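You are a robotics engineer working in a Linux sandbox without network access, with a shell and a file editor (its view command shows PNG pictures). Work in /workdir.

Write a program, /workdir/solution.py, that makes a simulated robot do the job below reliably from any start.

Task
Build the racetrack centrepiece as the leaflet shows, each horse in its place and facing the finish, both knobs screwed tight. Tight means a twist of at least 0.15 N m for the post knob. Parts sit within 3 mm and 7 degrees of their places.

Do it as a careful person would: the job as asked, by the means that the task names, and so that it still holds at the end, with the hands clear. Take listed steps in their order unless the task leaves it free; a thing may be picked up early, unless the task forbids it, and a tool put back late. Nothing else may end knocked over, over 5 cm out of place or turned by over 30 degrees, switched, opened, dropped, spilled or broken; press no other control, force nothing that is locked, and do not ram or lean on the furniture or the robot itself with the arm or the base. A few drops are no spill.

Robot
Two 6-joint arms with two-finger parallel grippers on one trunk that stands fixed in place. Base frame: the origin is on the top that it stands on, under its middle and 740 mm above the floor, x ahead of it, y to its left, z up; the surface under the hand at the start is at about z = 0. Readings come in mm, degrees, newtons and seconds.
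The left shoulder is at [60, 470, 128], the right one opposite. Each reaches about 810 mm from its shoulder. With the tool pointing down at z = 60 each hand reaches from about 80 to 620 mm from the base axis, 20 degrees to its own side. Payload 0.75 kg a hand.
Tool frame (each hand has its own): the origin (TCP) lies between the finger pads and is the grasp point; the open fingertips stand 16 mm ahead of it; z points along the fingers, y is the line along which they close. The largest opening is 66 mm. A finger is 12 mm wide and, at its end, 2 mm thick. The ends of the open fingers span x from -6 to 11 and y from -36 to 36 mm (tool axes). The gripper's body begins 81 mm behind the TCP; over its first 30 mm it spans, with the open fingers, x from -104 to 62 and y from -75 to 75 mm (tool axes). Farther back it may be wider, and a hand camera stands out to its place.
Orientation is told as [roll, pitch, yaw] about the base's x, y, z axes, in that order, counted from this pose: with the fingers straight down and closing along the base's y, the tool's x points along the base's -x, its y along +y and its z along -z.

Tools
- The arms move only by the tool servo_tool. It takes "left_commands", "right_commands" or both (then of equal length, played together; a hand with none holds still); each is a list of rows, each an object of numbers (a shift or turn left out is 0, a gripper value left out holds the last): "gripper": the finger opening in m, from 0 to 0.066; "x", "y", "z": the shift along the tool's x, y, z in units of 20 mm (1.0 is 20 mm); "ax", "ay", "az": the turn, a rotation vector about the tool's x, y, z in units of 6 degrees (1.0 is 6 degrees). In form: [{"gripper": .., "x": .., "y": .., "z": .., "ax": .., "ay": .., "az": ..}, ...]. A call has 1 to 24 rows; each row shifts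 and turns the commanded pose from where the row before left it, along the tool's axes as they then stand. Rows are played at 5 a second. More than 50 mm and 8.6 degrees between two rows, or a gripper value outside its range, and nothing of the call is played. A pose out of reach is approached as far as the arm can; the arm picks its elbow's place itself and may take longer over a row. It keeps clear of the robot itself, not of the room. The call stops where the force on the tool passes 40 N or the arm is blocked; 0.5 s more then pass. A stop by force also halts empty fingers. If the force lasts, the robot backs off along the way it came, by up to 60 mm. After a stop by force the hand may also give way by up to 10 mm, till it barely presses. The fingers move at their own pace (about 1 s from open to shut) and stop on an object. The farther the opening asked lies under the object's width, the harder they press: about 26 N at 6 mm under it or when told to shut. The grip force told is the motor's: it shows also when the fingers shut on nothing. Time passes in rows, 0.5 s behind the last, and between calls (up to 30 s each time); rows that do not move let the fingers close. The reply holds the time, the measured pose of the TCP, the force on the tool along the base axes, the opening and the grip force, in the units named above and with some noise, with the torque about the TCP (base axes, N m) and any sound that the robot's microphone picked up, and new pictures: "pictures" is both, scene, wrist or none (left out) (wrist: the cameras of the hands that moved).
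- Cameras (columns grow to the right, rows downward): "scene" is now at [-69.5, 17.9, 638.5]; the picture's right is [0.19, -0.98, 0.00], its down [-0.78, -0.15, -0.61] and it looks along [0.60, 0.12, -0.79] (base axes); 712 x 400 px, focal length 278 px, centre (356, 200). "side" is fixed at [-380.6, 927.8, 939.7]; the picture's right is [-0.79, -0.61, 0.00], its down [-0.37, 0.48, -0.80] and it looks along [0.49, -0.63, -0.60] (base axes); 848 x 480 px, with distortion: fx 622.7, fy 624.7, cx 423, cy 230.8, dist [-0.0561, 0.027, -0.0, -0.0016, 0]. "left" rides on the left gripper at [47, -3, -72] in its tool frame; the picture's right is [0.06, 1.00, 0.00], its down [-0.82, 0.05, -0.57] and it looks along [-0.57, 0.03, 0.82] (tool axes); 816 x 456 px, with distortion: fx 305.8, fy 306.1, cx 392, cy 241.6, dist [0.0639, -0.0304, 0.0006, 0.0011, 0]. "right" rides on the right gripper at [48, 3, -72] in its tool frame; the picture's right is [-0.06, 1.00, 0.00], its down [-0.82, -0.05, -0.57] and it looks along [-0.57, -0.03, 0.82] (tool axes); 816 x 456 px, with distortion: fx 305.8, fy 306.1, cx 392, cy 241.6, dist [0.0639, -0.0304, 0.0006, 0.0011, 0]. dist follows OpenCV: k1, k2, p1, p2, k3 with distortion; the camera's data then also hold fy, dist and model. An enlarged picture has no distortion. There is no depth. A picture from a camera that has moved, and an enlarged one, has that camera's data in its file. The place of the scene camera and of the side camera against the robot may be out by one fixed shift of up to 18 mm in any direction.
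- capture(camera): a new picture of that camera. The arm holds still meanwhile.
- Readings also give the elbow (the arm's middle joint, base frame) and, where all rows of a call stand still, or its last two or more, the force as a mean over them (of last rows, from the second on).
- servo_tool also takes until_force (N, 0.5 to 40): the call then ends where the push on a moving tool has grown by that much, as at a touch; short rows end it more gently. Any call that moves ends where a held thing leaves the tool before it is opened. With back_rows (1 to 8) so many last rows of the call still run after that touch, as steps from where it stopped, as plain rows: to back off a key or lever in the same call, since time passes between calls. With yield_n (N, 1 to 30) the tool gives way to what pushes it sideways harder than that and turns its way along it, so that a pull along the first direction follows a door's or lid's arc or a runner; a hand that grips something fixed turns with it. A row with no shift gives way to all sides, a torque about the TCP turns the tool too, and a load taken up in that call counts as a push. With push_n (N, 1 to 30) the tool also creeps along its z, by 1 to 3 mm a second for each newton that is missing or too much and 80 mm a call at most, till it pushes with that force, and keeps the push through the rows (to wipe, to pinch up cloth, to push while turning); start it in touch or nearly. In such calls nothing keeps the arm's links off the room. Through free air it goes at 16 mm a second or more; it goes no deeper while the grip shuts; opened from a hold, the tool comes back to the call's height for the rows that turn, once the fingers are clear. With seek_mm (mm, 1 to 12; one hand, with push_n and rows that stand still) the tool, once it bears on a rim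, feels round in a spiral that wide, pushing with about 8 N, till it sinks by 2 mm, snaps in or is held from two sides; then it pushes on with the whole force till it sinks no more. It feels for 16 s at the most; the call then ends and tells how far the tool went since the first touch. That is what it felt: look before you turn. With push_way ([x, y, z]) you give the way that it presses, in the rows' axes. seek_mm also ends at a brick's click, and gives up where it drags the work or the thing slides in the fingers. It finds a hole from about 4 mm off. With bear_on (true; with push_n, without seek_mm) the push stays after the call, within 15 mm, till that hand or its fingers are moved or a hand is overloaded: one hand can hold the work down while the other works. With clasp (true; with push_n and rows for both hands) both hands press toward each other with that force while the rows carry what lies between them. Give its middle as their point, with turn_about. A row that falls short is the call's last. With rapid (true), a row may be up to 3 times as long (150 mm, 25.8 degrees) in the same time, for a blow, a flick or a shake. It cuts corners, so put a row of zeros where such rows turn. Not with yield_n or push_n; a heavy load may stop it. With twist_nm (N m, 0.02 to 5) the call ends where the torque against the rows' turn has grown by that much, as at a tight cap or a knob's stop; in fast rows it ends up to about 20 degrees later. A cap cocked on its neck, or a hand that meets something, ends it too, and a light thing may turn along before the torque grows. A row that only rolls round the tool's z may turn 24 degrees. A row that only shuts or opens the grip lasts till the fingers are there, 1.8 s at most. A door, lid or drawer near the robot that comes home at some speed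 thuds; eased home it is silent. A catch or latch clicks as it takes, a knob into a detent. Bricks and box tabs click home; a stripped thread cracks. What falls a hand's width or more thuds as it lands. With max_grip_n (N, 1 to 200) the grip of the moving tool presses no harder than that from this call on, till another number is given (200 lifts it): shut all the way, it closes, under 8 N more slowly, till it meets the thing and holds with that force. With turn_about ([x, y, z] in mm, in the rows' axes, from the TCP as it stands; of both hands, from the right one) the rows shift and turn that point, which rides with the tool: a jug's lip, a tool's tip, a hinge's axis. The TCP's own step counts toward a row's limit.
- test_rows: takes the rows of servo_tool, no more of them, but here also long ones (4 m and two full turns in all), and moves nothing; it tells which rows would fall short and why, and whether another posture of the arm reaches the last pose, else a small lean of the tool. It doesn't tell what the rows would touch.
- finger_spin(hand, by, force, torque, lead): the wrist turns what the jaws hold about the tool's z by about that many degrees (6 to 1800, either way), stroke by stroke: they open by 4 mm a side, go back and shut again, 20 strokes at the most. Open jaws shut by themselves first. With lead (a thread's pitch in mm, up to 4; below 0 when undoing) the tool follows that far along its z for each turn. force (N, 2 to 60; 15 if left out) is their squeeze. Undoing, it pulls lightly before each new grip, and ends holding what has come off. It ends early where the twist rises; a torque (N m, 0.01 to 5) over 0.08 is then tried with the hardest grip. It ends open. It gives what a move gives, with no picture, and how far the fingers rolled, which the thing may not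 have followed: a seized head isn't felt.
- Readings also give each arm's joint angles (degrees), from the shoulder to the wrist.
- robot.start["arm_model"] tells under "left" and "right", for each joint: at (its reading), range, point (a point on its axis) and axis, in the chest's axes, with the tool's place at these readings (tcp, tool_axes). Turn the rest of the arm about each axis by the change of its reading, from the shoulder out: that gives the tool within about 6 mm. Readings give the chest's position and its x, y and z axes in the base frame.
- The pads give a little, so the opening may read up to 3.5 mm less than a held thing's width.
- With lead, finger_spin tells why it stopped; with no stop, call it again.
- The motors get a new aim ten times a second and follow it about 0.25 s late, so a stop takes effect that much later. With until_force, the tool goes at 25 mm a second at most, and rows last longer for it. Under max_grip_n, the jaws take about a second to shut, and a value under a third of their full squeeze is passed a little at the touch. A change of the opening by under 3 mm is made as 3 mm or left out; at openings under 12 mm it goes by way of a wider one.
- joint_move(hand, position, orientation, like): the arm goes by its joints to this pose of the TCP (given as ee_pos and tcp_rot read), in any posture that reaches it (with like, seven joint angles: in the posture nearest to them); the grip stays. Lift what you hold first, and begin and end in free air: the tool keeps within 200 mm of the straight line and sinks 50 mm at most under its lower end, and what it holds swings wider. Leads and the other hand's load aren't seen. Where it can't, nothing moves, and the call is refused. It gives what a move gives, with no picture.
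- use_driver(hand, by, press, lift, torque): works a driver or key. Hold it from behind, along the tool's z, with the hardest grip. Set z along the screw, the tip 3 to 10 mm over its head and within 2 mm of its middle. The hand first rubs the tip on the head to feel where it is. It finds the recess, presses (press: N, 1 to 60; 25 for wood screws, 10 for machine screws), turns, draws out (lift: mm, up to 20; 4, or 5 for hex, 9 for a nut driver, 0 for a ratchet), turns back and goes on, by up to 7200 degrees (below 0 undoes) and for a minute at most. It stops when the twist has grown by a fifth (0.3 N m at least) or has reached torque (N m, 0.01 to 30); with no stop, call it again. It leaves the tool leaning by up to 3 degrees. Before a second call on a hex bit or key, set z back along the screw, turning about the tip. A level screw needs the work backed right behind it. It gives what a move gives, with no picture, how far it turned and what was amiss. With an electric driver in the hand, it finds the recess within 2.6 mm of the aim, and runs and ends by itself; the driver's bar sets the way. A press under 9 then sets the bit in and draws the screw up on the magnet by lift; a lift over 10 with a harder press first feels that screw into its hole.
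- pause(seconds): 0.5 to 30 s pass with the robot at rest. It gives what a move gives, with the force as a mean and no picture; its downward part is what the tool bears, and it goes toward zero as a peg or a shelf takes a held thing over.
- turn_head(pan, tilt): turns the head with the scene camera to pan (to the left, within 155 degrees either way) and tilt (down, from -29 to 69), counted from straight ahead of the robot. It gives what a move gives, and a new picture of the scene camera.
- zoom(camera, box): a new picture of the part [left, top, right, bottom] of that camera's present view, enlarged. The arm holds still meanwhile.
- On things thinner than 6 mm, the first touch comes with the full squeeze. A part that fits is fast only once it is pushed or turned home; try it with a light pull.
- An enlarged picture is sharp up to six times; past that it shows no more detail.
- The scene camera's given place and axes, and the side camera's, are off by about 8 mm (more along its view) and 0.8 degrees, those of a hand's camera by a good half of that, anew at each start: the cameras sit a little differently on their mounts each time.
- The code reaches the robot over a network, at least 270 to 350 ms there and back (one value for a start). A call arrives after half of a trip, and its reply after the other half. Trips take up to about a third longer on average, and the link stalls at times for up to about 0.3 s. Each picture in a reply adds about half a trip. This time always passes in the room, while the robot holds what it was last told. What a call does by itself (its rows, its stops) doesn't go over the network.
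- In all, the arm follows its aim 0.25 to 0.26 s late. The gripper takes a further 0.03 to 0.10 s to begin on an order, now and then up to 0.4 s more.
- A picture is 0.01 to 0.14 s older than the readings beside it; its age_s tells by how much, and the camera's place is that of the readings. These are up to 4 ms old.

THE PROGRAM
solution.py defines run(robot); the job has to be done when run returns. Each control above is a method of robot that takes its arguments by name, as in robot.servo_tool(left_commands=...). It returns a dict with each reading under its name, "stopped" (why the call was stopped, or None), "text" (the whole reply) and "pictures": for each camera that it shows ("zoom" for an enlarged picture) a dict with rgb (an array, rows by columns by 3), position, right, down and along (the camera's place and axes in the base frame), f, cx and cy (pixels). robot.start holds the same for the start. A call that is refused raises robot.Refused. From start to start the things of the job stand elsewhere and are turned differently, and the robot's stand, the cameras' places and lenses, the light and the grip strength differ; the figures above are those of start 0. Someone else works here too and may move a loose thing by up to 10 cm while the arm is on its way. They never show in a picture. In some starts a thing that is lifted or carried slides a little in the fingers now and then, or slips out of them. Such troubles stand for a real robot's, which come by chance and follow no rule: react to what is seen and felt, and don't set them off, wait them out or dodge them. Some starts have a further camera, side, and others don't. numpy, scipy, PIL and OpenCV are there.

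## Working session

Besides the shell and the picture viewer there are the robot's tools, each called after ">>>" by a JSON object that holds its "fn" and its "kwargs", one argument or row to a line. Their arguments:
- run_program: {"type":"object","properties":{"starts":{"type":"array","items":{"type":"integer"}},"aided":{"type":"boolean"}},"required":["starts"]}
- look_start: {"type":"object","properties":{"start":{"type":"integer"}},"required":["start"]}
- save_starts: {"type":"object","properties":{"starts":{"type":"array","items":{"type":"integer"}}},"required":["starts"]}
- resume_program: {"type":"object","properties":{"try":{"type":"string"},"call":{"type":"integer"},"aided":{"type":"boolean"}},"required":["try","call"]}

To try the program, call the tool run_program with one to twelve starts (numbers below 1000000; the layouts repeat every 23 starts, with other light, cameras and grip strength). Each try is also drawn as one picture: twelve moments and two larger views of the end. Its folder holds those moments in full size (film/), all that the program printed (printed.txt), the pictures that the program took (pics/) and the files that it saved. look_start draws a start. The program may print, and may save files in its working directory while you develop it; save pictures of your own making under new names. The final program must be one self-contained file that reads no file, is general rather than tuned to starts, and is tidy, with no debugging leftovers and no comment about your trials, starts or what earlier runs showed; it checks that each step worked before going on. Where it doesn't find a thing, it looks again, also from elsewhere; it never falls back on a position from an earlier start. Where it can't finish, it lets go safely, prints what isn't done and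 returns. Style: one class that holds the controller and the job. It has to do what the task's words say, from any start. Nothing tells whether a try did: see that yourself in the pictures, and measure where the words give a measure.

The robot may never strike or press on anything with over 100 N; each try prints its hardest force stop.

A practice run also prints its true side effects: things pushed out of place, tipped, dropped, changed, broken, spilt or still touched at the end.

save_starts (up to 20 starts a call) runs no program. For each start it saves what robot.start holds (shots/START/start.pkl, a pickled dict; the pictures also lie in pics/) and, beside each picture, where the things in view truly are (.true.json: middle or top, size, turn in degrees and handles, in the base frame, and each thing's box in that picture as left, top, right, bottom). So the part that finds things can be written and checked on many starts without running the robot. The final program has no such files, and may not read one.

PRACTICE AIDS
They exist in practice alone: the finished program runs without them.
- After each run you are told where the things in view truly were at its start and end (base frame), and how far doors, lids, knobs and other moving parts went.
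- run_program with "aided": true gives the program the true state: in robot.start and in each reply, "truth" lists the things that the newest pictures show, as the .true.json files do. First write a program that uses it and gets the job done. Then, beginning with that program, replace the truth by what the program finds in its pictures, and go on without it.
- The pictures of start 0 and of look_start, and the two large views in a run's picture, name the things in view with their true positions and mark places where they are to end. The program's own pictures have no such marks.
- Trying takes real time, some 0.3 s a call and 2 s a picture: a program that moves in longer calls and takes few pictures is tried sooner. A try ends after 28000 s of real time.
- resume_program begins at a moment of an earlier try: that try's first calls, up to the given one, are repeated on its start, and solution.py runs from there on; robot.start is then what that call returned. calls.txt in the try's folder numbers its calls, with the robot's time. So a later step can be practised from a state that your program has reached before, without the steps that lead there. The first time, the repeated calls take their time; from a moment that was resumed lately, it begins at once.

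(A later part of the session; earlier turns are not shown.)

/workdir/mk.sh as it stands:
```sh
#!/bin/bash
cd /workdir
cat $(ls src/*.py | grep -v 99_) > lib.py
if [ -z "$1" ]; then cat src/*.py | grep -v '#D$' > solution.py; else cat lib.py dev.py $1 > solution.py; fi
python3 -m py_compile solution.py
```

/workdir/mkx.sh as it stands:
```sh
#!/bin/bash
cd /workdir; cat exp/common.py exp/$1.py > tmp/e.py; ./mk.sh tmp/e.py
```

```bash
cd /workdir && cat src/00_head.py src/70_job.py src/65_screw.py src/99_run.py
```

```text
"""Builds the racetrack centrepiece with two soft arms."""
from functools import cache
from itertools import product
from types import SimpleNamespace as Record

import cv2
import numpy as np
from numpy.linalg import inv, norm
from scipy.optimize import least_squares
from scipy.spatial import ConvexHull
from scipy.spatial.transform import Rotation

HANDS = ("left", "right")
CAMERAS = ("scene", *HANDS)
OTHER = {"left": "right", "right": "left"}
TOOL_DOWN = np.diag([-1.0, 1.0, -1.0])
TOOL_ON_WRIST = np.array([[0.0, 0.0, 1.0], [0.0, 1.0, 0.0], [-1.0, 0.0, 0.0]])
JOINTS = [0, 1, 3, 4, 5, 6]
STIFFNESS = np.array([3.0, 3.0, 6.3, 1.3, 2.4, 1.0])  # N m a degree
WIDEST = 66.0
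FINGERTIPS = 16.0
APPROACH = 55.0
HOVER = 12.0
SHOVE = 45.0
STATION_COST = 4.0
HANDOVER_COST = 4.5
ASKEW_COST = 9.0
MOST_MOVES, MOST_MISHAPS = 160, 30
HANDOVER_SLACK = 10.0
# A knob's thread: how high over its seat it begins, and its pitch.
THREAD = 6.6
PITCH = 1.0
# How high over its seat the banner meets the studs' plain shanks, which are thicker than their threads.
SHANK = 26.0
KNOB_OPENING = 37.0
KNOB_APPROACH = 28.0
# Twists that the wrist reads, its own friction included: a knob meets its seat, is tight, is well tight.
SEATING, TIGHT, WELL_TIGHT = 0.1, 0.2, 0.255
# Clearances: fingers to floors and to things, palm and links to floors and to things, the arm to itself.
LEAST_ROOM = np.array([1.5, 1.5, 8.0, 8.0, 3.0])
AMPLE_ROOM = np.array([0.0, 2.5, 8.0, 14.0, 3.0])
GOOD_ROOM = np.array([4.5, 7.0, 25.0, 25.0, 14.0])

# Ways in which a part may have shifted between the fingers: along the tool's x and z, and about its y.
SLIPS = np.array([(x, 0, z, 0, swing, 0) for swing in (0, -12, 12) for x, z in ((0, 0), (-7, 0), (7, 0), (0, -7), (0, 7))])

# Board frame: origin on the top face midway between the two post sockets,
# x along the track towards the finish, y towards the infield.
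BOARD_HEIGHT = 20.0
TRAY_HEIGHT = 18.0
PEG = 11.0
BOARD_X = (-310.0, 50.0)
BOARD_Y = (-108.0, 150.0)
TRACK_Y = 72.0
WORK_X = (-730.0, 570.0)
WORK_Y = (-410.0, 390.0)
HOLES = np.array([
    (-230, 126), (-150, 126), (-70, 126), (-283, 85), (-193, 85), (-148, 85), (-58, 85),
    (-177, 53), (-143, 53), (-272, 18), (-238, 18), (-82, -17), (-48, -17), (-202, -52),
    (-168, -52), (-283, -85), (-193, -85), (-148, -85), (-58, -85), (0, 85), (0, -85)], float)
HOLES = np.c_[HOLES, np.zeros(len(HOLES))]
TABLE_COLOUR = np.array([1.055, 1.0, 0.89])
# Where the thick upright strokes of the word FINISH stand along the banner.
STEMS = np.array([-40.5, -24.3, 5.5, 29.7, 40.5])


class Trouble(Exception):
    """A step did not work out; lost names a part whose pose can no longer be trusted, weight counts as mishaps."""

    def __init__(self, message, lost=None, weight=1):
        super().__init__(message)
        self.lost, self.weight = lost, weight


    # ------------------------------------------------------------ the job

    def holder(self):
        return next((hand for hand in HANDS if self.arm[hand].held), None)

    def part_at(self, step):
        return next((part for part in self.parts if part.step == step), None)

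    def unfinished(self):
        return [step for step in STEPS if not self.part_at(step) or step[0] == "knob" and not self.part_at(step).tight]

    @staticmethod
    def forget(part):
        vars(part).update(last=part.last if part.pose is None else part.pose, pose=None, plugged=False, step=None, tight=False)

    def sits(self, part, step, slack=2.0):
        """Whether a part's known pose is a step's place."""
        place = self.place_of(step)
        off = min(amount(inv(self.pose_of(place) @ part.kind.symmetry) @ part.pose), key=norm)
        return (part.name == step[0] and norm(off[:2]) < 2 + slack and -5 < off[2] < slack + THREAD * place.screwed
                and norm(off[3:5]) < 4 + slack and abs(off[5]) < 6 + slack)

    def fetch(self, step):
        """Takes up the handiest loose part for a step; one that was lost is looked for first."""
        loose = [part for part in self.parts if part.name == step[0] and part.step is None]
        lost = [part for part in loose if part.pose is None]
        if len(lost) == len(loose) or any(part.last is not None for part in lost):
            part = max(lost, key=lambda part: part.last is not None)
            try:
                self.locate(part)
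            finally:
                part.last = None
            return
        loose = [part for part in loose if part.pose is not None]
        for part in loose:
            if self.sits(part, step):
                print("  SITS already")  #D
                vars(part).update(step=step, plugged=True, pose=self.pose_of(self.place_of(step)) if step[0] != "knob" else part.pose)
                return
        plans = [self.plan_pick(part, self.place_of(step)) for part in loose]
        plan = min(filter(None, plans), key=lambda plan: plan.cost - 100 * self.on_board(plan.part), default=None)
        part = plan.part if plan else loose[0]
        misses = sum(norm((tool - part.pose)[:3, 3]) < part.kind.shape.radius + 10 for _, tool in self.failed)
        if (plan is None or misses > 3) and part.examined and self.depth_of(part) < 4 and (shove := self.plan_shove(part)):
            print(f"[{self.ncall}] SHOVE", shove.hand, amount(shove.start), (shove.end - shove.start)[:3, 3])  #D
            self.shove(part, shove)
            plan = None
        if plan is None:
            raise Trouble(f"no {step[0]} can be taken", lost=part)
        print(f"[{self.ncall}] PICK {step[0]} {plan.hand} slant {angle_between(plan.tool[:3, 2], (0, 0, -1)):.0f} width {plan.width} skew {amount(plan.skew)[3]:.0f} cost {plan.cost:.1f} at", plan.part.pose[:3, 3], "t", self.reading["t"])  #D
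        self.park(OTHER[plan.hand])
        self.pick(plan)

    def on_board(self, part):
        return depth_in(BOARD, carry(inv(self.board) @ part.pose, part.kind.shape.corners)).min() < 10

    def advance(self, step):
        """Makes the next move towards a step."""
        goal, hand = self.place_of(step), self.holder()
        if hand is None:
            if self.part_at(step):
                self.tighten(self.part_at(step), goal)
                self.tamp(next(part for part in self.parts if part.name == "banner"))
            else:
                self.fetch(step)
            return
        part = self.arm[hand].held.part
        self.park(OTHER[hand])
        move = self.plan_carry(hand, goal) if part.name == step[0] and not self.part_at(step) else None
        if move is None:
            self.lay_down(hand)
            return
        print(f"[{self.ncall}] MOVE {hand} cost {move.cost:.1f}", "handover" if move.place is None else "goal" if move.place is goal else move.place.pose[:3, 3], "t", self.reading["t"])  #D
        if move.place is None:
            self.hand_over(hand, move)
        else:
            self.put(hand, move.place, move.twist)
            part.step = step if move.place is goal else None

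    def inspect(self):
        """Looks from three sides whether all that was built still stands; what does not is forgotten."""
        for hand in HANDS:
            self.park(hand)
        self.follow_board()
        built = [part for part in self.parts if part.step]
        if built:
            corners = np.concatenate([carry(part.pose, part.kind.shape.corners) for part in built])
            views = [self.zoom(camera, corners) for camera in CAMERAS]
            for part in built:
                fits = [fit_shape(part.kind.shape, part.pose, [(view, self.screens(view, [part]))], (2, 2, 2, 0, 0, 0))
                        for view in views]
                print("  stands", part.name, *["%.2f/%.2f" % (fit.score, fit.share) for fit in fits])  #D
                if sum(fit.score * fit.share for fit in fits) <= 0.45 * sum(fit.share for fit in fits):
                    self.forget(part)

    def build(self):
        """Works through the leaflet's steps, always on the first that is not done, and looks the work over after any mishap."""
        doubtful, mishaps = False, 0
        for _ in range(MOST_MOVES):
            try:
                if doubtful or not self.unfinished():
                    doubtful = False
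                    self.inspect()
                if not self.unfinished() or mishaps > MOST_MISHAPS:
                    return
                self.advance(self.unfinished()[0])
                self.progress()  #D
            except Trouble as trouble:
                print(f"[{self.ncall}] TROUBLE", trouble)  #D
                doubtful, mishaps = True, mishaps + trouble.weight
                if trouble.lost:
                    self.forget(trouble.lost)
            except ValueError:  # A picture gave a fit nothing to work on.
                print(f"[{self.ncall}] TROUBLE CRASH", traceback.format_exc())  #D
                doubtful, mishaps = True, mishaps + 4

    def prepare(self):
        """Finds the board, calibrates on it and finds the parts; tells whether that worked."""
        try:
            for hand in HANDS:
                self.wake(hand)
            self.find_board()
            for hand in HANDS:
                self.calibrate(hand)
            for camera in CAMERAS:
                self.balance(camera)
            self.survey()
        except Trouble as trouble:
            print("Could not begin:", trouble)
            return False
        return True

    def withdraw(self):
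        """Leaves both hands empty and clear of the work."""
        for hand in 2 * sorted(HANDS, key=lambda hand: self.arm[hand].held is None):
            try:
                if self.arm[hand].held:
                    self.lay_down(hand)
                self.park(hand)
            except Trouble as trouble:
                print("While clearing the hands:", trouble)

    def work(self):
        if any(self.prepare() for _ in range(3)):
            self.build()
            self.withdraw()
        for name, place, _ in self.unfinished():
            print(f"Not done: the {name} at {place[:2]} on the board")

    # ------------------------------------------------------------ screwing a knob down

    def plan_stroke(self, part, knob):
        """The hand, grasp and angles that give a knob a long turn with little lean, or None."""
        angles, strokes = np.arange(0, 720, 6.0), []
        for hand, lean in product(HANDS, (0, 5, -5, 10, -10, 16, -16, 23, -23)):
            grasp = frame(turn(1, lean) @ TOOL_DOWN, (0, 0, 16)) @ shift(z=4 - FINGERTIPS)
            tools = round_about(knob, grasp, angles)
            free = np.all([self.has_room(hand, part, shift(z=rise) @ tools @ shift(z=-back), KNOB_OPENING)
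                           for rise, back in ((-THREAD, 0), (2, 0), (0, KNOB_APPROACH))], 0)
            for first, after in np.flatnonzero(np.diff(np.r_[False, free, False])).reshape(-1, 2):
                start, end = angles[first], angles[after - 1]
                strokes.append(Record(hand=hand, grasp=grasp, start=start, end=end, worth=end - start - 4 * abs(lean)))
        return max((stroke for stroke in strokes if stroke.end > stroke.start + 20), key=lambda s: s.worth, default=None)

    def orbit(self, hand, knob, grasp, start, end):
        """Carries the tool round a knob's axis from one angle to another."""
        if not grasp[:2, 2:].any():
            return self.roll(hand, end - start)
        angles = np.linspace(start, end, int(abs(end - start) / 8) + 2)[1:]
        return self.follow(hand, self.inverse(hand, round_about(knob, grasp, angles)), rest=1)

    def catch_thread(self, hand):
        """Gives a knob that has been set on its stud a first turn under a light push."""
        held = self.arm[hand].held
        knob = shift(*(self.tool(hand) @ held.in_hand)[:3, 3])
        grasp, angles = inv(knob) @ self.tool(hand), np.arange(6, 250, 6.0)
        tools = round_about(knob, grasp @ shift(z=-KNOB_APPROACH), angles)
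        free = np.minimum.accumulate(self.has_room(hand, held.part, tools, KNOB_OPENING))
        if free.any():
            self.orbit(hand, shift(z=-1.2) @ knob, grasp, 0, angles[free][-1])
        print("  catch", 6 * free.sum(), (inv(knob) @ self.tool(hand) @ held.in_hand)[:3, 3], self.reading[hand + "_force"])  #D

    def wind(self, stroke, knob, twists):
        """Turns a gripped knob until it is tight or the stroke ends, and notes the twists felt; gives the last angle."""
        hand, angle = stroke.hand, stroke.start
        while angle < stroke.end and not self.is_tight(twists):
            step = min(20 if twists[-1] < SEATING else 3, stroke.end - angle)
            self.orbit(hand, knob, stroke.grasp, angle, angle + step)
            twists.append(-self.tool(hand)[:3, 2] @ self.reading[hand + "_torque"])
            angle += step
        print("  wind %.0f" % (angle - stroke.start), np.array(twists[-8:]), (inv(knob) @ self.tool(hand))[:3, 3], self.opening(hand))  #D
        return angle

    @staticmethod
    def is_tight(twists):
        return min(twists[-2:]) > WELL_TIGHT or min(twists[-5:]) > TIGHT

    def tighten(self, part, place):
        """Screws a knob down its stud, stroke by stroke, until the wrist feels it tight."""
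        seat = self.pose_of(place)[2, 3]
        stroke = self.plan_stroke(part, shift(*part.pose[:3, 3]))
        if stroke is None:
            raise Trouble("no hand can turn the knob")
        hand, grasp = stroke.hand, frame(turn(2, -stroke.start)) @ stroke.grasp
        print(f"[{self.ncall}] TIGHTEN", hand, angle_between(grasp[:3, 2], (0, 0, -1)).round(), stroke.start, stroke.end, "t", self.reading["t"])  #D
        self.park(OTHER[hand])
        self.travel(hand, self.inverse(hand, shift(*part.pose[:3, 3]) @ grasp @ shift(z=-KNOB_APPROACH)), KNOB_OPENING)
        twists, seen, turned = [0.0], [], 0
        while turned < 1.5 * 360 * THREAD / PITCH and not part.tight:
            view = self.wrist_view(hand)
            fit = fit_shape(part.kind.shape, part.pose, [(view, self.screens(view, [part]))], (2.5, 2.5, 0.4, 0, 0, 0), passes=4)
            print("  knob %.2f" % fit.score, (fit.pose - part.pose)[:3, 3])  #D
            if fit.score < 0.4:
                self.back_off(hand, KNOB_APPROACH)
                raise Trouble("the knob is not on its stud", lost=part)
            seen.append(fit.pose[:2, 3])
            knob = shift(*(seen[0] + seen[-1]) / 2, part.pose[2, 3])
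            if not turned:
                self.glide(hand, knob @ grasp, speed=8)
            self.nudge(hand, knob @ grasp)
            self.settle_on(hand, knob @ grasp, [(0, 0, 12)], 0.9, 2)
            self.grip(hand, 0)
            angle = self.wind(stroke, knob, twists)
            self.grip(hand, KNOB_OPENING)
            turned += angle - stroke.start
            part.pose[2, 3] = max(part.pose[2, 3] - (angle - stroke.start) / 360 * PITCH, seat)
            part.tight = self.is_tight(twists)
            if not part.tight:
                self.orbit(hand, knob, stroke.grasp, angle, stroke.start)
        print("  turned", turned, part.tight)  #D
        self.back_off(hand, KNOB_APPROACH, rest=1)
        self.check_seat(hand, part, place, self.pose_of(place), 2.5)


def run(robot):
    Builder(robot).work()
```

```bash
cd /workdir && ./mk.sh && python3 -m pyflakes solution.py 2>/dev/null; ./mkx.sh e9 && cat exp/e9.py && wc -l solution.py && df -h /workdir | tail -1
```

```text
START=int(os.getcwd().split('start')[-1])
def main(b):
    if 'RESUME' not in globals():
        b.prepare()
        print('board',amount(b.board),len(b.sightings))
        b.checkpoint('survey'); print([p.name for p in b.parts if p.pose is None])
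    b.build(); b.withdraw()
    print('left',[s[0] for s in b.unfinished()],'t',b.reading['t'],file=OUT)
2569 solution.py
/dev/vda        252G   44G   38G  54% /
```

>>> {"fn": "run_program", "kwargs": {
  "starts": [1014,1017,1020,1024,1025,1027,1028,1029,1031,1032,1033,1047]
}}

```text
start 1014: the program ran to its end; ended at 1535 s after 1089 calls; force stops 0; side effects: none; picture: runs/036_start1014/film.png
truly, at the start (base frame, mm): track fence middle [232.0, 269.0, 30.0], turned -92.0 degrees; track fence middle [282.0, 268.0, 30.0], turned -92.0 degrees; track fence middle [332.0, 267.0, 30.0], turned -92.0 degrees; track fence middle [382.0, 265.0, 30.0], turned -92.0 degrees; red racehorse middle [384.0, -281.0, 38.0], turned -96.0 degrees; blue racehorse middle [285.0, -271.0, 38.0], turned -96.0 degrees; yellow racehorse middle [434.0, -286.0, 38.0], turned -96.0 degrees; purple racehorse middle [335.0, -276.0, 38.0], turned -96.0 degrees; finish post middle [260.0, 369.0, 73.0], turned -92.0 degrees; finish post middle [340.0, 366.0, 73.0], turned -92.0 degrees; finish banner middle [573.0, -340.0, 13.0], turned 62.0 degrees; rose bush middle [122.0, -220.0, 26.0], turned 47.0 degrees; rose bush middle [414.0, -502.0, 26.0], turned 170.0 degrees; podium middle [46.0, -282.0, 16.0], turned -98.0 degrees; gold trophy middle [358.0, 455.0, 21.0], turned 6.0 degrees; post knob middle [467.0, 342.0, 12.0], turned 91.0 degrees
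truly, at the end (base frame, mm): track fence middle [405.0, -35.0, 32.0], turned 94.0 degrees; track fence middle [236.0, -46.0, 32.0], turned -86.0 degrees; track fence middle [396.0, 101.0, 32.0], turned -86.0 degrees; track fence middle [226.0, 88.0, 32.0], turned -86.0 degrees; red racehorse middle [307.0, -79.0, 40.0], turned -86.0 degrees; blue racehorse middle [370.0, 21.0, 40.0], turned -86.0 degrees; yellow racehorse middle [263.0, 38.0, 40.0], turned -86.0 degrees; purple racehorse middle [328.0, 113.0, 40.0], turned -86.0 degrees; finish post middle [413.0, -137.0, 75.0], turned 91.0 degrees; finish post middle [243.0, -149.0, 75.0], turned -180.0 degrees; finish banner middle [329.0, -143.0, 118.0], turned 4.0 degrees; rose bush middle [437.0, 96.0, 35.0], turned 63.0 degrees; rose bush middle [449.0, -64.0, 35.0], turned -129.0 degrees; podium middle [443.0, 15.0, 25.0], turned -6.0 degrees; gold trophy middle [443.0, 15.0, 55.0], turned 9.0 degrees; post knob middle [413.0, -137.0, 146.0], turned 70.0 degrees
left [] t 1532.3

start 1017: the program ran to its end; ended at 1729 s after 1134 calls; force stops 0; side effects: none; picture: runs/036_start1017/film.png
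truly, at the start (base frame, mm): track fence middle [202.0, 335.0, 30.0], turned -106.0 degrees; track fence middle [250.0, 321.0, 30.0], turned -106.0 degrees; track fence middle [298.0, 307.0, 30.0], turned -106.0 degrees; track fence middle [346.0, 293.0, 30.0], turned -106.0 degrees; red racehorse middle [313.0, -299.0, 38.0], turned -90.0 degrees; blue racehorse middle [213.0, -299.0, 38.0], turned -90.0 degrees; yellow racehorse middle [363.0, -299.0, 38.0], turned -90.0 degrees; purple racehorse middle [263.0, -299.0, 38.0], turned -90.0 degrees; finish post middle [255.0, 424.0, 73.0], turned -106.0 degrees; finish post middle [331.0, 401.0, 73.0], turned -106.0 degrees; finish banner middle [552.0, -362.0, 13.0], turned -103.0 degrees; rose bush middle [125.0, -138.0, 26.0], turned -33.0 degrees; rose bush middle [405.0, -520.0, 26.0], turned -171.0 degrees; podium middle [358.0, -404.0, 23.0], turned -90.0 degrees; gold trophy middle [459.0, 402.0, 21.0], turned -102.0 degrees; post knob middle [574.0, 405.0, 12.0], turned -146.0 degrees
truly, at the end (base frame, mm): track fence middle [433.0, -25.0, 32.0], turned 94.0 degrees; track fence middle [424.0, 111.0, 32.0], turned -86.0 degrees; track fence middle [254.0, 99.0, 32.0], turned 94.0 degrees; track fence middle [263.0, -35.0, 32.0], turned -86.0 degrees; red racehorse middle [333.0, -69.0, 40.0], turned -86.0 degrees; blue racehorse middle [397.0, 31.0, 40.0], turned -86.0 degrees; yellow racehorse middle [291.0, 49.0, 40.0], turned -86.0 degrees; purple racehorse middle [356.0, 123.0, 40.0], turned -86.0 degrees; finish post middle [440.0, -127.0, 75.0], turned -180.0 degrees; finish post middle [270.0, -138.0, 75.0], turned -90.0 degrees; finish banner middle [355.0, -133.0, 118.0], turned -176.0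 degrees; rose bush middle [465.0, 105.0, 35.0], turned 34.0 degrees; rose bush middle [476.0, -55.0, 35.0], turned -123.0 degrees; podium middle [471.0, 25.0, 25.0], turned -118.0 degrees; gold trophy middle [471.0, 26.0, 55.0], turned -112.0 degrees; post knob middle [270.0, -138.0, 146.0], turned 74.0 degrees
left [] t 1726.9

start 1020: the program ran to its end; ended at 1580 s after 1212 calls; force stops 0; side effects: none; picture: runs/036_start1020/film.png
truly, at the start (base frame, mm): track fence middle [187.0, 357.0, 30.0], turned -95.0 degrees; track fence middle [237.0, 353.0, 30.0], turned -95.0 degrees; track fence middle [286.0, 349.0, 30.0], turned -95.0 degrees; track fence middle [336.0, 345.0, 30.0], turned -95.0 degrees; red racehorse middle [265.0, -225.0, 38.0], turned -86.0 degrees; blue racehorse middle [165.0, -233.0, 38.0], turned -86.0 degrees; yellow racehorse middle [315.0, -221.0, 38.0], turned -86.0 degrees; purple racehorse middle [215.0, -229.0, 38.0], turned -86.0 degrees; finish post middle [220.0, 454.0, 73.0], turned -95.0 degrees; finish post middle [299.0, 448.0, 73.0], turned -95.0 degrees; finish banner middle [511.0, -332.0, 13.0], turned 6.0 degrees; rose bush middle [548.0, -262.0, 26.0], turned 149.0 degrees; rose bush middle [138.0, -330.0, 26.0], turned 32.0 degrees; podium middle [464.0, -223.0, 16.0], turned -118.0 degrees; gold trophy middle [415.0, 321.0, 21.0], turned -156.0 degrees; post knob middle [203.0, 542.0, 12.0], turned -66.0 degrees
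truly, at the end (base frame, mm): track fence middle [331.0, 31.0, 32.0], turned -88.0 degrees; track fence middle [161.0, 24.0, 32.0], turned -88.0 degrees; track fence middle [326.0, 166.0, 32.0], turned -88.0 degrees; track fence middle [156.0, 159.0, 32.0], turned -88.0 degrees; red racehorse middle [231.0, -11.0, 40.0], turned -88.0 degrees; blue racehorse middle [297.0, 87.0, 40.0], turned -88.0 degrees; yellow racehorse middle [191.0, 108.0, 40.0], turned -88.0 degrees; purple racehorse middle [258.0, 181.0, 40.0], turned -87.0 degrees; finish post middle [335.0, -72.0, 75.0], turned 89.0 degrees; finish post middle [165.0, -79.0, 75.0], turned 178.0 degrees; finish banner middle [250.0, -75.0, 118.0], turned 3.0 degrees; rose bush middle [374.0, 0.0, 35.0], turned 137.0 degrees; rose bush middle [366.0, 160.0, 35.0], turned 104.0 degrees; podium middle [370.0, 80.0, 25.0], turned 136.0 degrees; gold trophy middle [369.0, 79.0, 55.0], turned 148.0 degrees; post knob middle [165.0, -79.0, 146.0], turned -116.0 degrees
left [] t 1577.9

start 1024: the program ran to its end; ended at 1573 s after 1031 calls; force stops 0; side effects: none; picture: runs/036_start1024/film.png
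truly, at the start (base frame, mm): track fence middle [195.0, 345.0, 30.0], turned -94.0 degrees; track fence middle [245.0, 342.0, 30.0], turned -94.0 degrees; track fence middle [295.0, 338.0, 30.0], turned -94.0 degrees; track fence middle [345.0, 336.0, 30.0], turned -94.0 degrees; red racehorse middle [319.0, -239.0, 38.0], turned -91.0 degrees; blue racehorse middle [220.0, -237.0, 38.0], turned -91.0 degrees; yellow racehorse middle [369.0, -240.0, 38.0], turned -91.0 degrees; purple racehorse middle [269.0, -238.0, 38.0], turned -91.0 degrees; finish post middle [290.0, 426.0, 26.0], turned 163.0 degrees; finish post middle [306.0, 438.0, 73.0], turned -94.0 degrees; finish banner middle [546.0, -331.0, 13.0], turned 75.0 degrees; rose bush middle [299.0, -444.0, 26.0], turned 144.0 degrees; rose bush middle [340.0, -169.0, 26.0], turned -145.0 degrees; podium middle [461.0, -339.0, 16.0], turned 33.0 degrees; gold trophy middle [193.0, 529.0, 21.0], turned 164.0 degrees; post knob middle [573.0, 261.0, 12.0], turned -118.0 degrees
truly, at the end (base frame, mm): track fence middle [392.0, 18.0, 32.0], turned -91.0 degrees; track fence middle [222.0, 22.0, 32.0], turned -91.0 degrees; track fence middle [395.0, 153.0, 32.0], turned -91.0 degrees; track fence middle [225.0, 156.0, 32.0], turned -91.0 degrees; red racehorse middle [289.0, -18.0, 40.0], turned -91.0 degrees; blue racehorse middle [362.0, 76.0, 40.0], turned -91.0 degrees; yellow racehorse middle [257.0, 103.0, 40.0], turned -91.0 degrees; purple racehorse middle [329.0, 171.0, 40.0], turned -91.0 degrees; finish post middle [220.0, -81.0, 75.0], turned -95.0 degrees; finish post middle [390.0, -85.0, 75.0], turned -4.0 degrees; finish banner middle [305.0, -84.0, 118.0], turned -1.0 degrees;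 rose bush middle [436.0, 144.0, 35.0], turned -98.0 degrees; rose bush middle [432.0, -16.0, 35.0], turned -162.0 degrees; podium middle [435.0, 64.0, 25.0], turned 154.0 degrees; gold trophy middle [435.0, 65.0, 55.0], turned 103.0 degrees; post knob middle [220.0, -81.0, 146.0], turned -91.0 degrees
left [] t 1570.2

start 1025: the program ran to its end; ended at 1593 s after 1116 calls; force stops 0; side effects: none; picture: runs/036_start1025/film.png
truly, at the start (base frame, mm): track fence middle [210.0, 263.0, 30.0], turned -75.0 degrees; track fence middle [258.0, 276.0, 30.0], turned -75.0 degrees; track fence middle [306.0, 289.0, 30.0], turned -75.0 degrees; track fence middle [355.0, 302.0, 30.0], turned -75.0 degrees; red racehorse middle [402.0, -309.0, 38.0], turned -81.0 degrees; blue racehorse middle [304.0, -326.0, 38.0], turned -81.0 degrees; yellow racehorse middle [452.0, -301.0, 38.0], turned -81.0 degrees; purple racehorse middle [353.0, -318.0, 38.0], turned -81.0 degrees; finish post middle [208.0, 367.0, 73.0], turned -75.0 degrees; finish post middle [286.0, 387.0, 73.0], turned -75.0 degrees; finish banner middle [661.0, -401.0, 13.0], turned -26.0 degrees; rose bush middle [244.0, -456.0, 26.0], turned 158.0 degrees; rose bush middle [148.0, -181.0, 26.0], turned -117.0 degrees; podium middle [218.0, -364.0, 16.0], turned -37.0 degrees; gold trophy middle [478.0, 415.0, 21.0], turned 100.0 degrees; post knob middle [588.0, 252.0, 12.0], turned -123.0 degrees
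truly, at the end (base frame, mm): track fence middle [434.0, -61.0, 32.0], turned 95.0 degrees; track fence middle [421.0, 74.0, 32.0], turned -85.0 degrees; track fence middle [252.0, 57.0, 32.0], turned 95.0 degrees; track fence middle [265.0, -77.0, 32.0], turned -84.0 degrees; red racehorse middle [336.0, -108.0, 40.0], turned -85.0 degrees; blue racehorse middle [397.0, -7.0, 40.0], turned -85.0 degrees; yellow racehorse middle [290.0, 8.0, 40.0], turned -85.0 degrees; purple racehorse middle [353.0, 84.0, 40.0], turned -85.0 degrees; finish post middle [274.0, -180.0, 75.0], turned 1.0 degrees; finish post middle [444.0, -163.0, 75.0], turned 92.0 degrees; finish banner middle [359.0, -172.0, 118.0], turned 6.0 degrees; rose bush middle [478.0, -90.0, 35.0], turned -158.0 degrees; rose bush middle [462.0, 70.0, 35.0], turned -142.0 degrees; podium middle [470.0, -10.0, 25.0], turned 142.0 degrees; gold trophy middle [470.0, -10.0, 55.0], turned 108.0 degrees; post knob middle [444.0, -163.0, 146.0], turned 73.0 degrees
left [] t 1591.1

start 1027: the program ran to its end; ended at 1651 s after 1065 calls; force stops 0; side effects: none; picture: runs/036_start1027/film.png
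truly, at the start (base frame, mm): track fence middle [239.0, 369.0, 30.0], turned -94.0 degrees; track fence middle [289.0, 365.0, 30.0], turned -94.0 degrees; track fence middle [339.0, 362.0, 30.0], turned -94.0 degrees; track fence middle [389.0, 359.0, 30.0], turned -94.0 degrees; red racehorse middle [404.0, -246.0, 38.0], turned -82.0 degrees; blue racehorse middle [305.0, -260.0, 38.0], turned -82.0 degrees; yellow racehorse middle [453.0, -239.0, 38.0], turned -82.0 degrees; purple racehorse middle [354.0, -253.0, 38.0], turned -82.0 degrees; finish post middle [271.0, 467.0, 73.0], turned -94.0 degrees; finish post middle [351.0, 462.0, 73.0], turned -94.0 degrees; finish banner middle [539.0, -266.0, 13.0], turned 102.0 degrees; rose bush middle [684.0, -185.0, 26.0], turned -126.0 degrees; rose bush middle [198.0, -328.0, 26.0], turned 128.0 degrees; podium middle [623.0, -201.0, 16.0], turned -81.0 degrees; gold trophy middle [258.0, 585.0, 21.0], turned -13.0 degrees; post knob middle [625.0, 342.0, 12.0], turned -45.0 degrees
truly, at the end (base frame, mm): track fence middle [398.0, 51.0, 32.0], turned -84.0 degrees; track fence middle [229.0, 34.0, 32.0], turned -84.0 degrees; track fence middle [384.0, 186.0, 32.0], turned -84.0 degrees; track fence middle [215.0, 168.0, 32.0], turned -84.0 degrees; red racehorse middle [301.0, 3.0, 40.0], turned -84.0 degrees; blue racehorse middle [360.0, 105.0, 40.0], turned -84.0 degrees; yellow racehorse middle [253.0, 119.0, 40.0], turned -84.0 degrees; purple racehorse middle [316.0, 196.0, 40.0], turned -84.0 degrees; finish post middle [240.0, -69.0, 75.0], turned -178.0 degrees; finish post middle [409.0, -51.0, 75.0], turned 2.0 degrees; finish banner middle [325.0, -60.0, 118.0], turned 6.0 degrees; rose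 bush middle [442.0, 23.0, 35.0], turned -80.0 degrees; rose bush middle [425.0, 182.0, 35.0], turned -168.0 degrees; podium middle [434.0, 103.0, 25.0], turned -178.0 degrees; gold trophy middle [433.0, 103.0, 55.0], turned -83.0 degrees; post knob middle [409.0, -51.0, 146.0], turned 104.0 degrees
left [] t 1648.6

start 1028: the program ran to its end; ended at 1385 s after 971 calls; force stops 0; side effects: none; picture: runs/036_start1028/film.png
truly, at the start (base frame, mm): track fence middle [200.0, 250.0, 30.0], turned -73.0 degrees; track fence middle [248.0, 264.0, 30.0], turned -73.0 degrees; track fence middle [295.0, 279.0, 30.0], turned -73.0 degrees; track fence middle [343.0, 294.0, 30.0], turned -73.0 degrees; red racehorse middle [318.0, -301.0, 38.0], turned -84.0 degrees; blue racehorse middle [218.0, -310.0, 38.0], turned -84.0 degrees; yellow racehorse middle [368.0, -296.0, 38.0], turned -84.0 degrees; purple racehorse middle [268.0, -305.0, 38.0], turned -84.0 degrees; finish post middle [194.0, 353.0, 73.0], turned -73.0 degrees; finish post middle [271.0, 376.0, 73.0], turned -73.0 degrees; finish banner middle [568.0, -311.0, 13.0], turned 169.0 degrees; rose bush middle [461.0, -469.0, 26.0], turned 131.0 degrees; rose bush middle [232.0, -413.0, 33.0], turned 148.0 degrees; podium middle [60.0, -180.0, 16.0], turned -173.0 degrees; gold trophy middle [530.0, 347.0, 21.0], turned -167.0 degrees; post knob middle [453.0, 278.0, 12.0], turned 63.0 degrees
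truly, at the end (base frame, mm): track fence middle [347.0, 97.0, 32.0], turned -85.0 degrees; track fence middle [191.0, -54.0, 32.0], turned -85.0 degrees; track fence middle [178.0, 81.0, 32.0], turned 96.0 degrees; track fence middle [360.0, -38.0, 32.0], turned -84.0 degrees; red racehorse middle [262.0, -85.0, 40.0], turned -85.0 degrees; blue racehorse middle [323.0, 16.0, 40.0], turned -85.0 degrees; yellow racehorse middle [216.0, 31.0, 40.0], turned -84.0 degrees; purple racehorse middle [279.0, 108.0, 40.0], turned -85.0 degrees; finish post middle [201.0, -156.0, 75.0], turned -179.0 degrees; finish post middle [370.0, -140.0, 75.0], turned 2.0 degrees; finish banner middle [286.0, -148.0, 118.0], turned -174.0 degrees; rose bush middle [389.0, 92.0, 35.0], turned -70.0 degrees; rose bush middle [404.0, -67.0, 35.0], turned 170.0 degrees; podium middle [396.0, 13.0, 25.0], turned -60.0 degrees; gold trophy middle [396.0, 13.0, 55.0], turned 162.0 degrees; post knob middle [370.0, -140.0, 146.0], turned 79.0 degrees
left [] t 1383.2

start 1029: the program ran to its end; ended at 1530 s after 1018 calls; force stops 0; side effects: none; picture: runs/036_start1029/film.png
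truly, at the start (base frame, mm): track fence middle [306.0, 236.0, 30.0], turned -87.0 degrees; track fence middle [356.0, 239.0, 30.0], turned -87.0 degrees; track fence middle [406.0, 242.0, 30.0], turned -87.0 degrees; track fence middle [456.0, 245.0, 30.0], turned -87.0 degrees; red racehorse middle [336.0, -359.0, 38.0], turned -83.0 degrees; blue racehorse middle [237.0, -370.0, 38.0], turned -83.0 degrees; yellow racehorse middle [386.0, -353.0, 38.0], turned -83.0 degrees; purple racehorse middle [287.0, -364.0, 38.0], turned -83.0 degrees; finish post middle [325.0, 337.0, 73.0], turned -87.0 degrees; finish post middle [405.0, 342.0, 73.0], turned -87.0 degrees; finish banner middle [478.0, -352.0, 13.0], turned -95.0 degrees; rose bush middle [114.0, -33.0, 26.0], turned 66.0 degrees; rose bush middle [161.0, -246.0, 26.0], turned -112.0 degrees; podium middle [607.0, -323.0, 16.0], turned 92.0 degrees; gold trophy middle [527.0, 448.0, 21.0], turned 84.0 degrees; post knob middle [584.0, 309.0, 12.0], turned 51.0 degrees
truly, at the end (base frame, mm): track fence middle [442.0, 60.0, 32.0], turned -94.0 degrees; track fence middle [262.0, -62.0, 32.0], turned -94.0 degrees; track fence middle [272.0, 74.0, 32.0], turned 86.0 degrees; track fence middle [432.0, -74.0, 32.0], turned -95.0 degrees; red racehorse middle [327.0, -105.0, 40.0], turned -95.0 degrees; blue racehorse middle [404.0, -15.0, 40.0], turned -95.0 degrees; yellow racehorse middle [301.0, 18.0, 40.0], turned -95.0 degrees; purple racehorse middle [377.0, 83.0, 40.0], turned -94.0 degrees; finish post middle [424.0, -177.0, 75.0], turned 172.0 degrees; finish post middle [254.0, -164.0, 75.0], turned -99.0 degrees; finish banner middle [339.0, -171.0, 118.0], turned 175.0 degrees;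 rose bush middle [482.0, 49.0, 35.0], turned 153.0 degrees; rose bush middle [470.0, -111.0, 35.0], turned -173.0 degrees; podium middle [476.0, -31.0, 25.0], turned -16.0 degrees; gold trophy middle [476.0, -31.0, 55.0], turned 95.0 degrees; post knob middle [254.0, -164.0, 147.0], turned 86.0 degrees
left [] t 1528.0

start 1031: the program ran to its end; ended at 1442 s after 989 calls; force stops 0; side effects: none; picture: runs/036_start1031/film.png
truly, at the start (base frame, mm): track fence middle [118.0, 284.0, 30.0], turned -121.0 degrees; track fence middle [161.0, 258.0, 30.0], turned -121.0 degrees; track fence middle [204.0, 233.0, 30.0], turned -121.0 degrees; track fence middle [247.0, 207.0, 30.0], turned -121.0 degrees; red racehorse middle [375.0, -397.0, 38.0], turned -90.0 degrees; blue racehorse middle [275.0, -398.0, 38.0], turned -90.0 degrees; yellow racehorse middle [425.0, -397.0, 38.0], turned -90.0 degrees; purple racehorse middle [325.0, -397.0, 38.0], turned -90.0 degrees; finish post middle [191.0, 357.0, 73.0], turned -121.0 degrees; finish post middle [260.0, 316.0, 73.0], turned -121.0 degrees; finish banner middle [580.0, -450.0, 13.0], turned 142.0 degrees; rose bush middle [111.0, -330.0, 26.0], turned -71.0 degrees; rose bush middle [352.0, -582.0, 26.0], turned -26.0 degrees; podium middle [181.0, -290.0, 16.0], turned -123.0 degrees; gold trophy middle [475.0, 183.0, 21.0], turned -51.0 degrees; post knob middle [594.0, 330.0, 12.0], turned -172.0 degrees
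truly, at the end (base frame, mm): track fence middle [417.0, 40.0, 32.0], turned -88.0 degrees; track fence middle [247.0, 34.0, 32.0], turned 92.0 degrees; track fence middle [252.0, -100.0, 32.0], turned 92.0 degrees; track fence middle [421.0, -94.0, 32.0], turned -88.0 degrees; red racehorse middle [321.0, -136.0, 40.0], turned -88.0 degrees; blue racehorse middle [388.0, -38.0, 40.0], turned -88.0 degrees; yellow racehorse middle [282.0, -17.0, 40.0], turned -88.0 degrees; purple racehorse middle [349.0, 55.0, 40.0], turned -88.0 degrees; finish post middle [425.0, -197.0, 75.0], turned -1.0 degrees; finish post middle [255.0, -203.0, 75.0], turned 88.0 degrees; finish banner middle [340.0, -200.0, 118.0], turned -178.0 degrees; rose bush middle [458.0, 34.0, 35.0], turned 136.0 degrees; rose bush middle [463.0, -126.0, 35.0], turned 20.0 degrees; podium middle [461.0, -46.0, 25.0], turned -6.0 degrees; gold trophy middle [461.0, -46.0, 55.0], turned -108.0 degrees; post knob middle [425.0, -197.0, 146.0], turned 76.0 degrees
left [] t 1439.9

start 1032: the program ran to its end; ended at 1415 s after 970 calls; force stops 0; side effects: none; picture: runs/036_start1032/film.png
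truly, at the start (base frame, mm): track fence middle [272.0, 355.0, 30.0], turned -102.0 degrees; track fence middle [321.0, 345.0, 30.0], turned -102.0 degrees; track fence middle [370.0, 334.0, 30.0], turned -102.0 degrees; track fence middle [419.0, 323.0, 30.0], turned -102.0 degrees; red racehorse middle [361.0, -246.0, 38.0], turned -98.0 degrees; blue racehorse middle [261.0, -232.0, 38.0], turned -98.0 degrees; yellow racehorse middle [410.0, -253.0, 38.0], turned -98.0 degrees; purple racehorse middle [311.0, -239.0, 38.0], turned -98.0 degrees; finish post middle [318.0, 448.0, 73.0], turned -102.0 degrees; finish post middle [396.0, 431.0, 73.0], turned -102.0 degrees; finish banner middle [609.0, -370.0, 13.0], turned -131.0 degrees; rose bush middle [131.0, -175.0, 26.0], turned -96.0 degrees; rose bush middle [410.0, -464.0, 26.0], turned 13.0 degrees; podium middle [204.0, -426.0, 16.0], turned 74.0 degrees; gold trophy middle [543.0, 428.0, 21.0], turned 144.0 degrees; post knob middle [515.0, 230.0, 12.0], turned -8.0 degrees
truly, at the end (base frame, mm): track fence middle [434.0, -4.0, 32.0], turned 86.0 degrees; track fence middle [265.0, 10.0, 32.0], turned -94.0 degrees; track fence middle [445.0, 131.0, 32.0], turned -94.0 degrees; track fence middle [275.0, 144.0, 32.0], turned -94.0 degrees; red racehorse middle [330.0, -33.0, 40.0], turned -94.0 degrees; blue racehorse middle [407.0, 56.0, 40.0], turned -95.0 degrees; yellow racehorse middle [304.0, 89.0, 40.0], turned -95.0 degrees; purple racehorse middle [379.0, 153.0, 40.0], turned -94.0 degrees; finish post middle [257.0, -93.0, 75.0], turned 171.0 degrees; finish post middle [426.0, -106.0, 75.0], turned -97.0 degrees; finish banner middle [341.0, -100.0, 118.0], turned 176.0 degrees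; rose bush middle [485.0, 120.0, 35.0], turned -117.0 degrees; rose bush middle [472.0, -39.0, 35.0], turned 72.0 degrees; podium middle [479.0, 40.0, 25.0], turned -155.0 degrees; gold trophy middle [479.0, 39.0, 55.0], turned 117.0 degrees; post knob middle [426.0, -106.0, 146.0], turned 87.0 degrees
left [] t 1412.5

start 1033: the program ran to its end; ended at 1480 s after 986 calls; force stops 0; side effects: none; picture: runs/036_start1033/film.png
truly, at the start (base frame, mm): track fence middle [217.0, 325.0, 30.0], turned -88.0 degrees; track fence middle [267.0, 327.0, 30.0], turned -88.0 degrees; track fence middle [317.0, 329.0, 30.0], turned -88.0 degrees; track fence middle [367.0, 330.0, 30.0], turned -88.0 degrees; red racehorse middle [270.0, -240.0, 38.0], turned -94.0 degrees; blue racehorse middle [171.0, -233.0, 38.0], turned -94.0 degrees; yellow racehorse middle [320.0, -244.0, 38.0], turned -94.0 degrees; purple racehorse middle [221.0, -237.0, 38.0], turned -94.0 degrees; finish post middle [239.0, 426.0, 73.0], turned -88.0 degrees; finish post middle [319.0, 429.0, 73.0], turned -88.0 degrees; finish banner middle [516.0, -297.0, 13.0], turned 5.0 degrees; rose bush middle [-2.0, -252.0, 26.0], turned 156.0 degrees; rose bush middle [406.0, -444.0, 26.0], turned -42.0 degrees; podium middle [262.0, -460.0, 16.0], turned -140.0 degrees; gold trophy middle [566.0, 456.0, 21.0], turned -45.0 degrees; post knob middle [217.0, 528.0, 12.0], turned -77.0 degrees
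truly, at the end (base frame, mm): track fence middle [356.0, 12.0, 32.0], turned -94.0 degrees; track fence middle [187.0, 25.0, 32.0], turned -94.0 degrees; track fence middle [367.0, 147.0, 32.0], turned -94.0 degrees; track fence middle [197.0, 159.0, 32.0], turned -95.0 degrees; red racehorse middle [252.0, -18.0, 40.0], turned -95.0 degrees; blue racehorse middle [329.0, 72.0, 40.0], turned -94.0 degrees; yellow racehorse middle [226.0, 104.0, 40.0], turned -95.0 degrees; purple racehorse middle [301.0, 169.0, 40.0], turned -94.0 degrees; finish post middle [180.0, -78.0, 75.0], turned 172.0 degrees; finish post middle [349.0, -91.0, 75.0], turned -8.0 degrees; finish banner middle [265.0, -85.0, 118.0], turned -4.0 degrees; rose bush middle [394.0, -23.0, 35.0], turned 61.0 degrees; rose bush middle [406.0, 137.0, 35.0], turned 100.0 degrees; podium middle [401.0, 56.0, 25.0], turned 25.0 degrees; gold trophy middle [401.0, 56.0, 55.0], turned -79.0 degrees; post knob middle [180.0, -78.0, 146.0], turned -116.0 degrees
left [] t 1477.9

start 1047: the program ran to its end; ended at 1521 s after 1007 calls; force stops 0; side effects: none; picture: runs/036_start1047/film.png
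truly, at the start (base frame, mm): track fence middle [195.0, 345.0, 30.0], turned -94.0 degrees; track fence middle [245.0, 342.0, 30.0], turned -94.0 degrees; track fence middle [295.0, 338.0, 30.0], turned -94.0 degrees; track fence middle [345.0, 336.0, 30.0], turned -94.0 degrees; red racehorse middle [319.0, -239.0, 38.0], turned -91.0 degrees; blue racehorse middle [220.0, -237.0, 38.0], turned -91.0 degrees; yellow racehorse middle [369.0, -240.0, 38.0], turned -91.0 degrees; purple racehorse middle [269.0, -238.0, 38.0], turned -91.0 degrees; finish post middle [290.0, 426.0, 26.0], turned 163.0 degrees; finish post middle [306.0, 438.0, 73.0], turned -94.0 degrees; finish banner middle [546.0, -331.0, 13.0], turned 75.0 degrees; rose bush middle [299.0, -444.0, 26.0], turned 144.0 degrees; rose bush middle [340.0, -169.0, 26.0], turned -145.0 degrees; podium middle [461.0, -339.0, 16.0], turned 33.0 degrees; gold trophy middle [193.0, 529.0, 21.0], turned 164.0 degrees; post knob middle [573.0, 261.0, 12.0], turned -118.0 degrees
truly, at the end (base frame, mm): track fence middle [392.0, 17.0, 32.0], turned -91.0 degrees; track fence middle [222.0, 21.0, 32.0], turned -91.0 degrees; track fence middle [395.0, 152.0, 32.0], turned -91.0 degrees; track fence middle [225.0, 156.0, 32.0], turned -91.0 degrees; red racehorse middle [289.0, -18.0, 40.0], turned -91.0 degrees; blue racehorse middle [361.0, 75.0, 40.0], turned -92.0 degrees; yellow racehorse middle [257.0, 103.0, 40.0], turned -92.0 degrees; purple racehorse middle [329.0, 171.0, 40.0], turned -91.0 degrees; finish post middle [220.0, -82.0, 75.0], turned -96.0 degrees; finish post middle [389.0, -86.0, 75.0], turned -5.0 degrees; finish banner middle [304.0, -85.0, 118.0], turned -1.0 degrees;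 rose bush middle [435.0, 143.0, 35.0], turned -93.0 degrees; rose bush middle [431.0, -17.0, 36.0], turned -179.0 degrees; podium middle [434.0, 63.0, 25.0], turned 145.0 degrees; gold trophy middle [434.0, 63.0, 55.0], turned 103.0 degrees; post knob middle [220.0, -82.0, 146.0], turned -87.0 degrees
left [] t 1518.7
```

```bash
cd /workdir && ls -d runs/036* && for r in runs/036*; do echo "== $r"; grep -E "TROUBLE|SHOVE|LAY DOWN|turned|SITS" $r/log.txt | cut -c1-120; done
```

```text
runs/036_start1014
runs/036_start1017
runs/036_start1020
runs/036_start1024
runs/036_start1025
runs/036_start1027
runs/036_start1028
runs/036_start1029
runs/036_start1031
runs/036_start1032
runs/036_start1033
runs/036_start1047
== runs/036_start1014
[553] TROUBLE the banner does not go in
[599] TROUBLE the banner does not go in
  turned 1995.0 True
  turned 1980.0 True
== runs/036_start1017
[348] TROUBLE the right arm does not reach
[392] TROUBLE the right arm does not reach
[435] TROUBLE the right arm does not reach
[508] TROUBLE the right arm does not reach
  turned 1986.0 True
  turned 1978.0 True
== runs/036_start1020
[412] TROUBLE the trophy is not where it was
  turned 1973.0 True
  turned 2004.0 True
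== runs/036_start1024
  turned 1986.0 True
  turned 1972.0 True
== runs/036_start1025
[525] TROUBLE the post does not go in
  turned 1989.0 True
  turned 1979.0 True
== runs/036_start1027
[377] TROUBLE the podium is not where it was
  turned 2088.0 True
  turned 1986.0 True
== runs/036_start1028
[368] TROUBLE the trophy is not where it was
  turned 1981.0 True
  turned 1979.0 True
== runs/036_start1029
  turned 1981.0 True
  turned 1975.0 True
== runs/036_start1031
  turned 1980.0 True
  turned 2004.0 True
== runs/036_start1032
[401] TROUBLE the trophy was missed
  turned 1973.0 True
  turned 1980.0 True
== runs/036_start1033
[401] TROUBLE the trophy is not where it was
  turned 1968.0 True
  turned 1993.0 True
== runs/036_start1047
  turned 1989.0 True
  turned 1969.0 True
```

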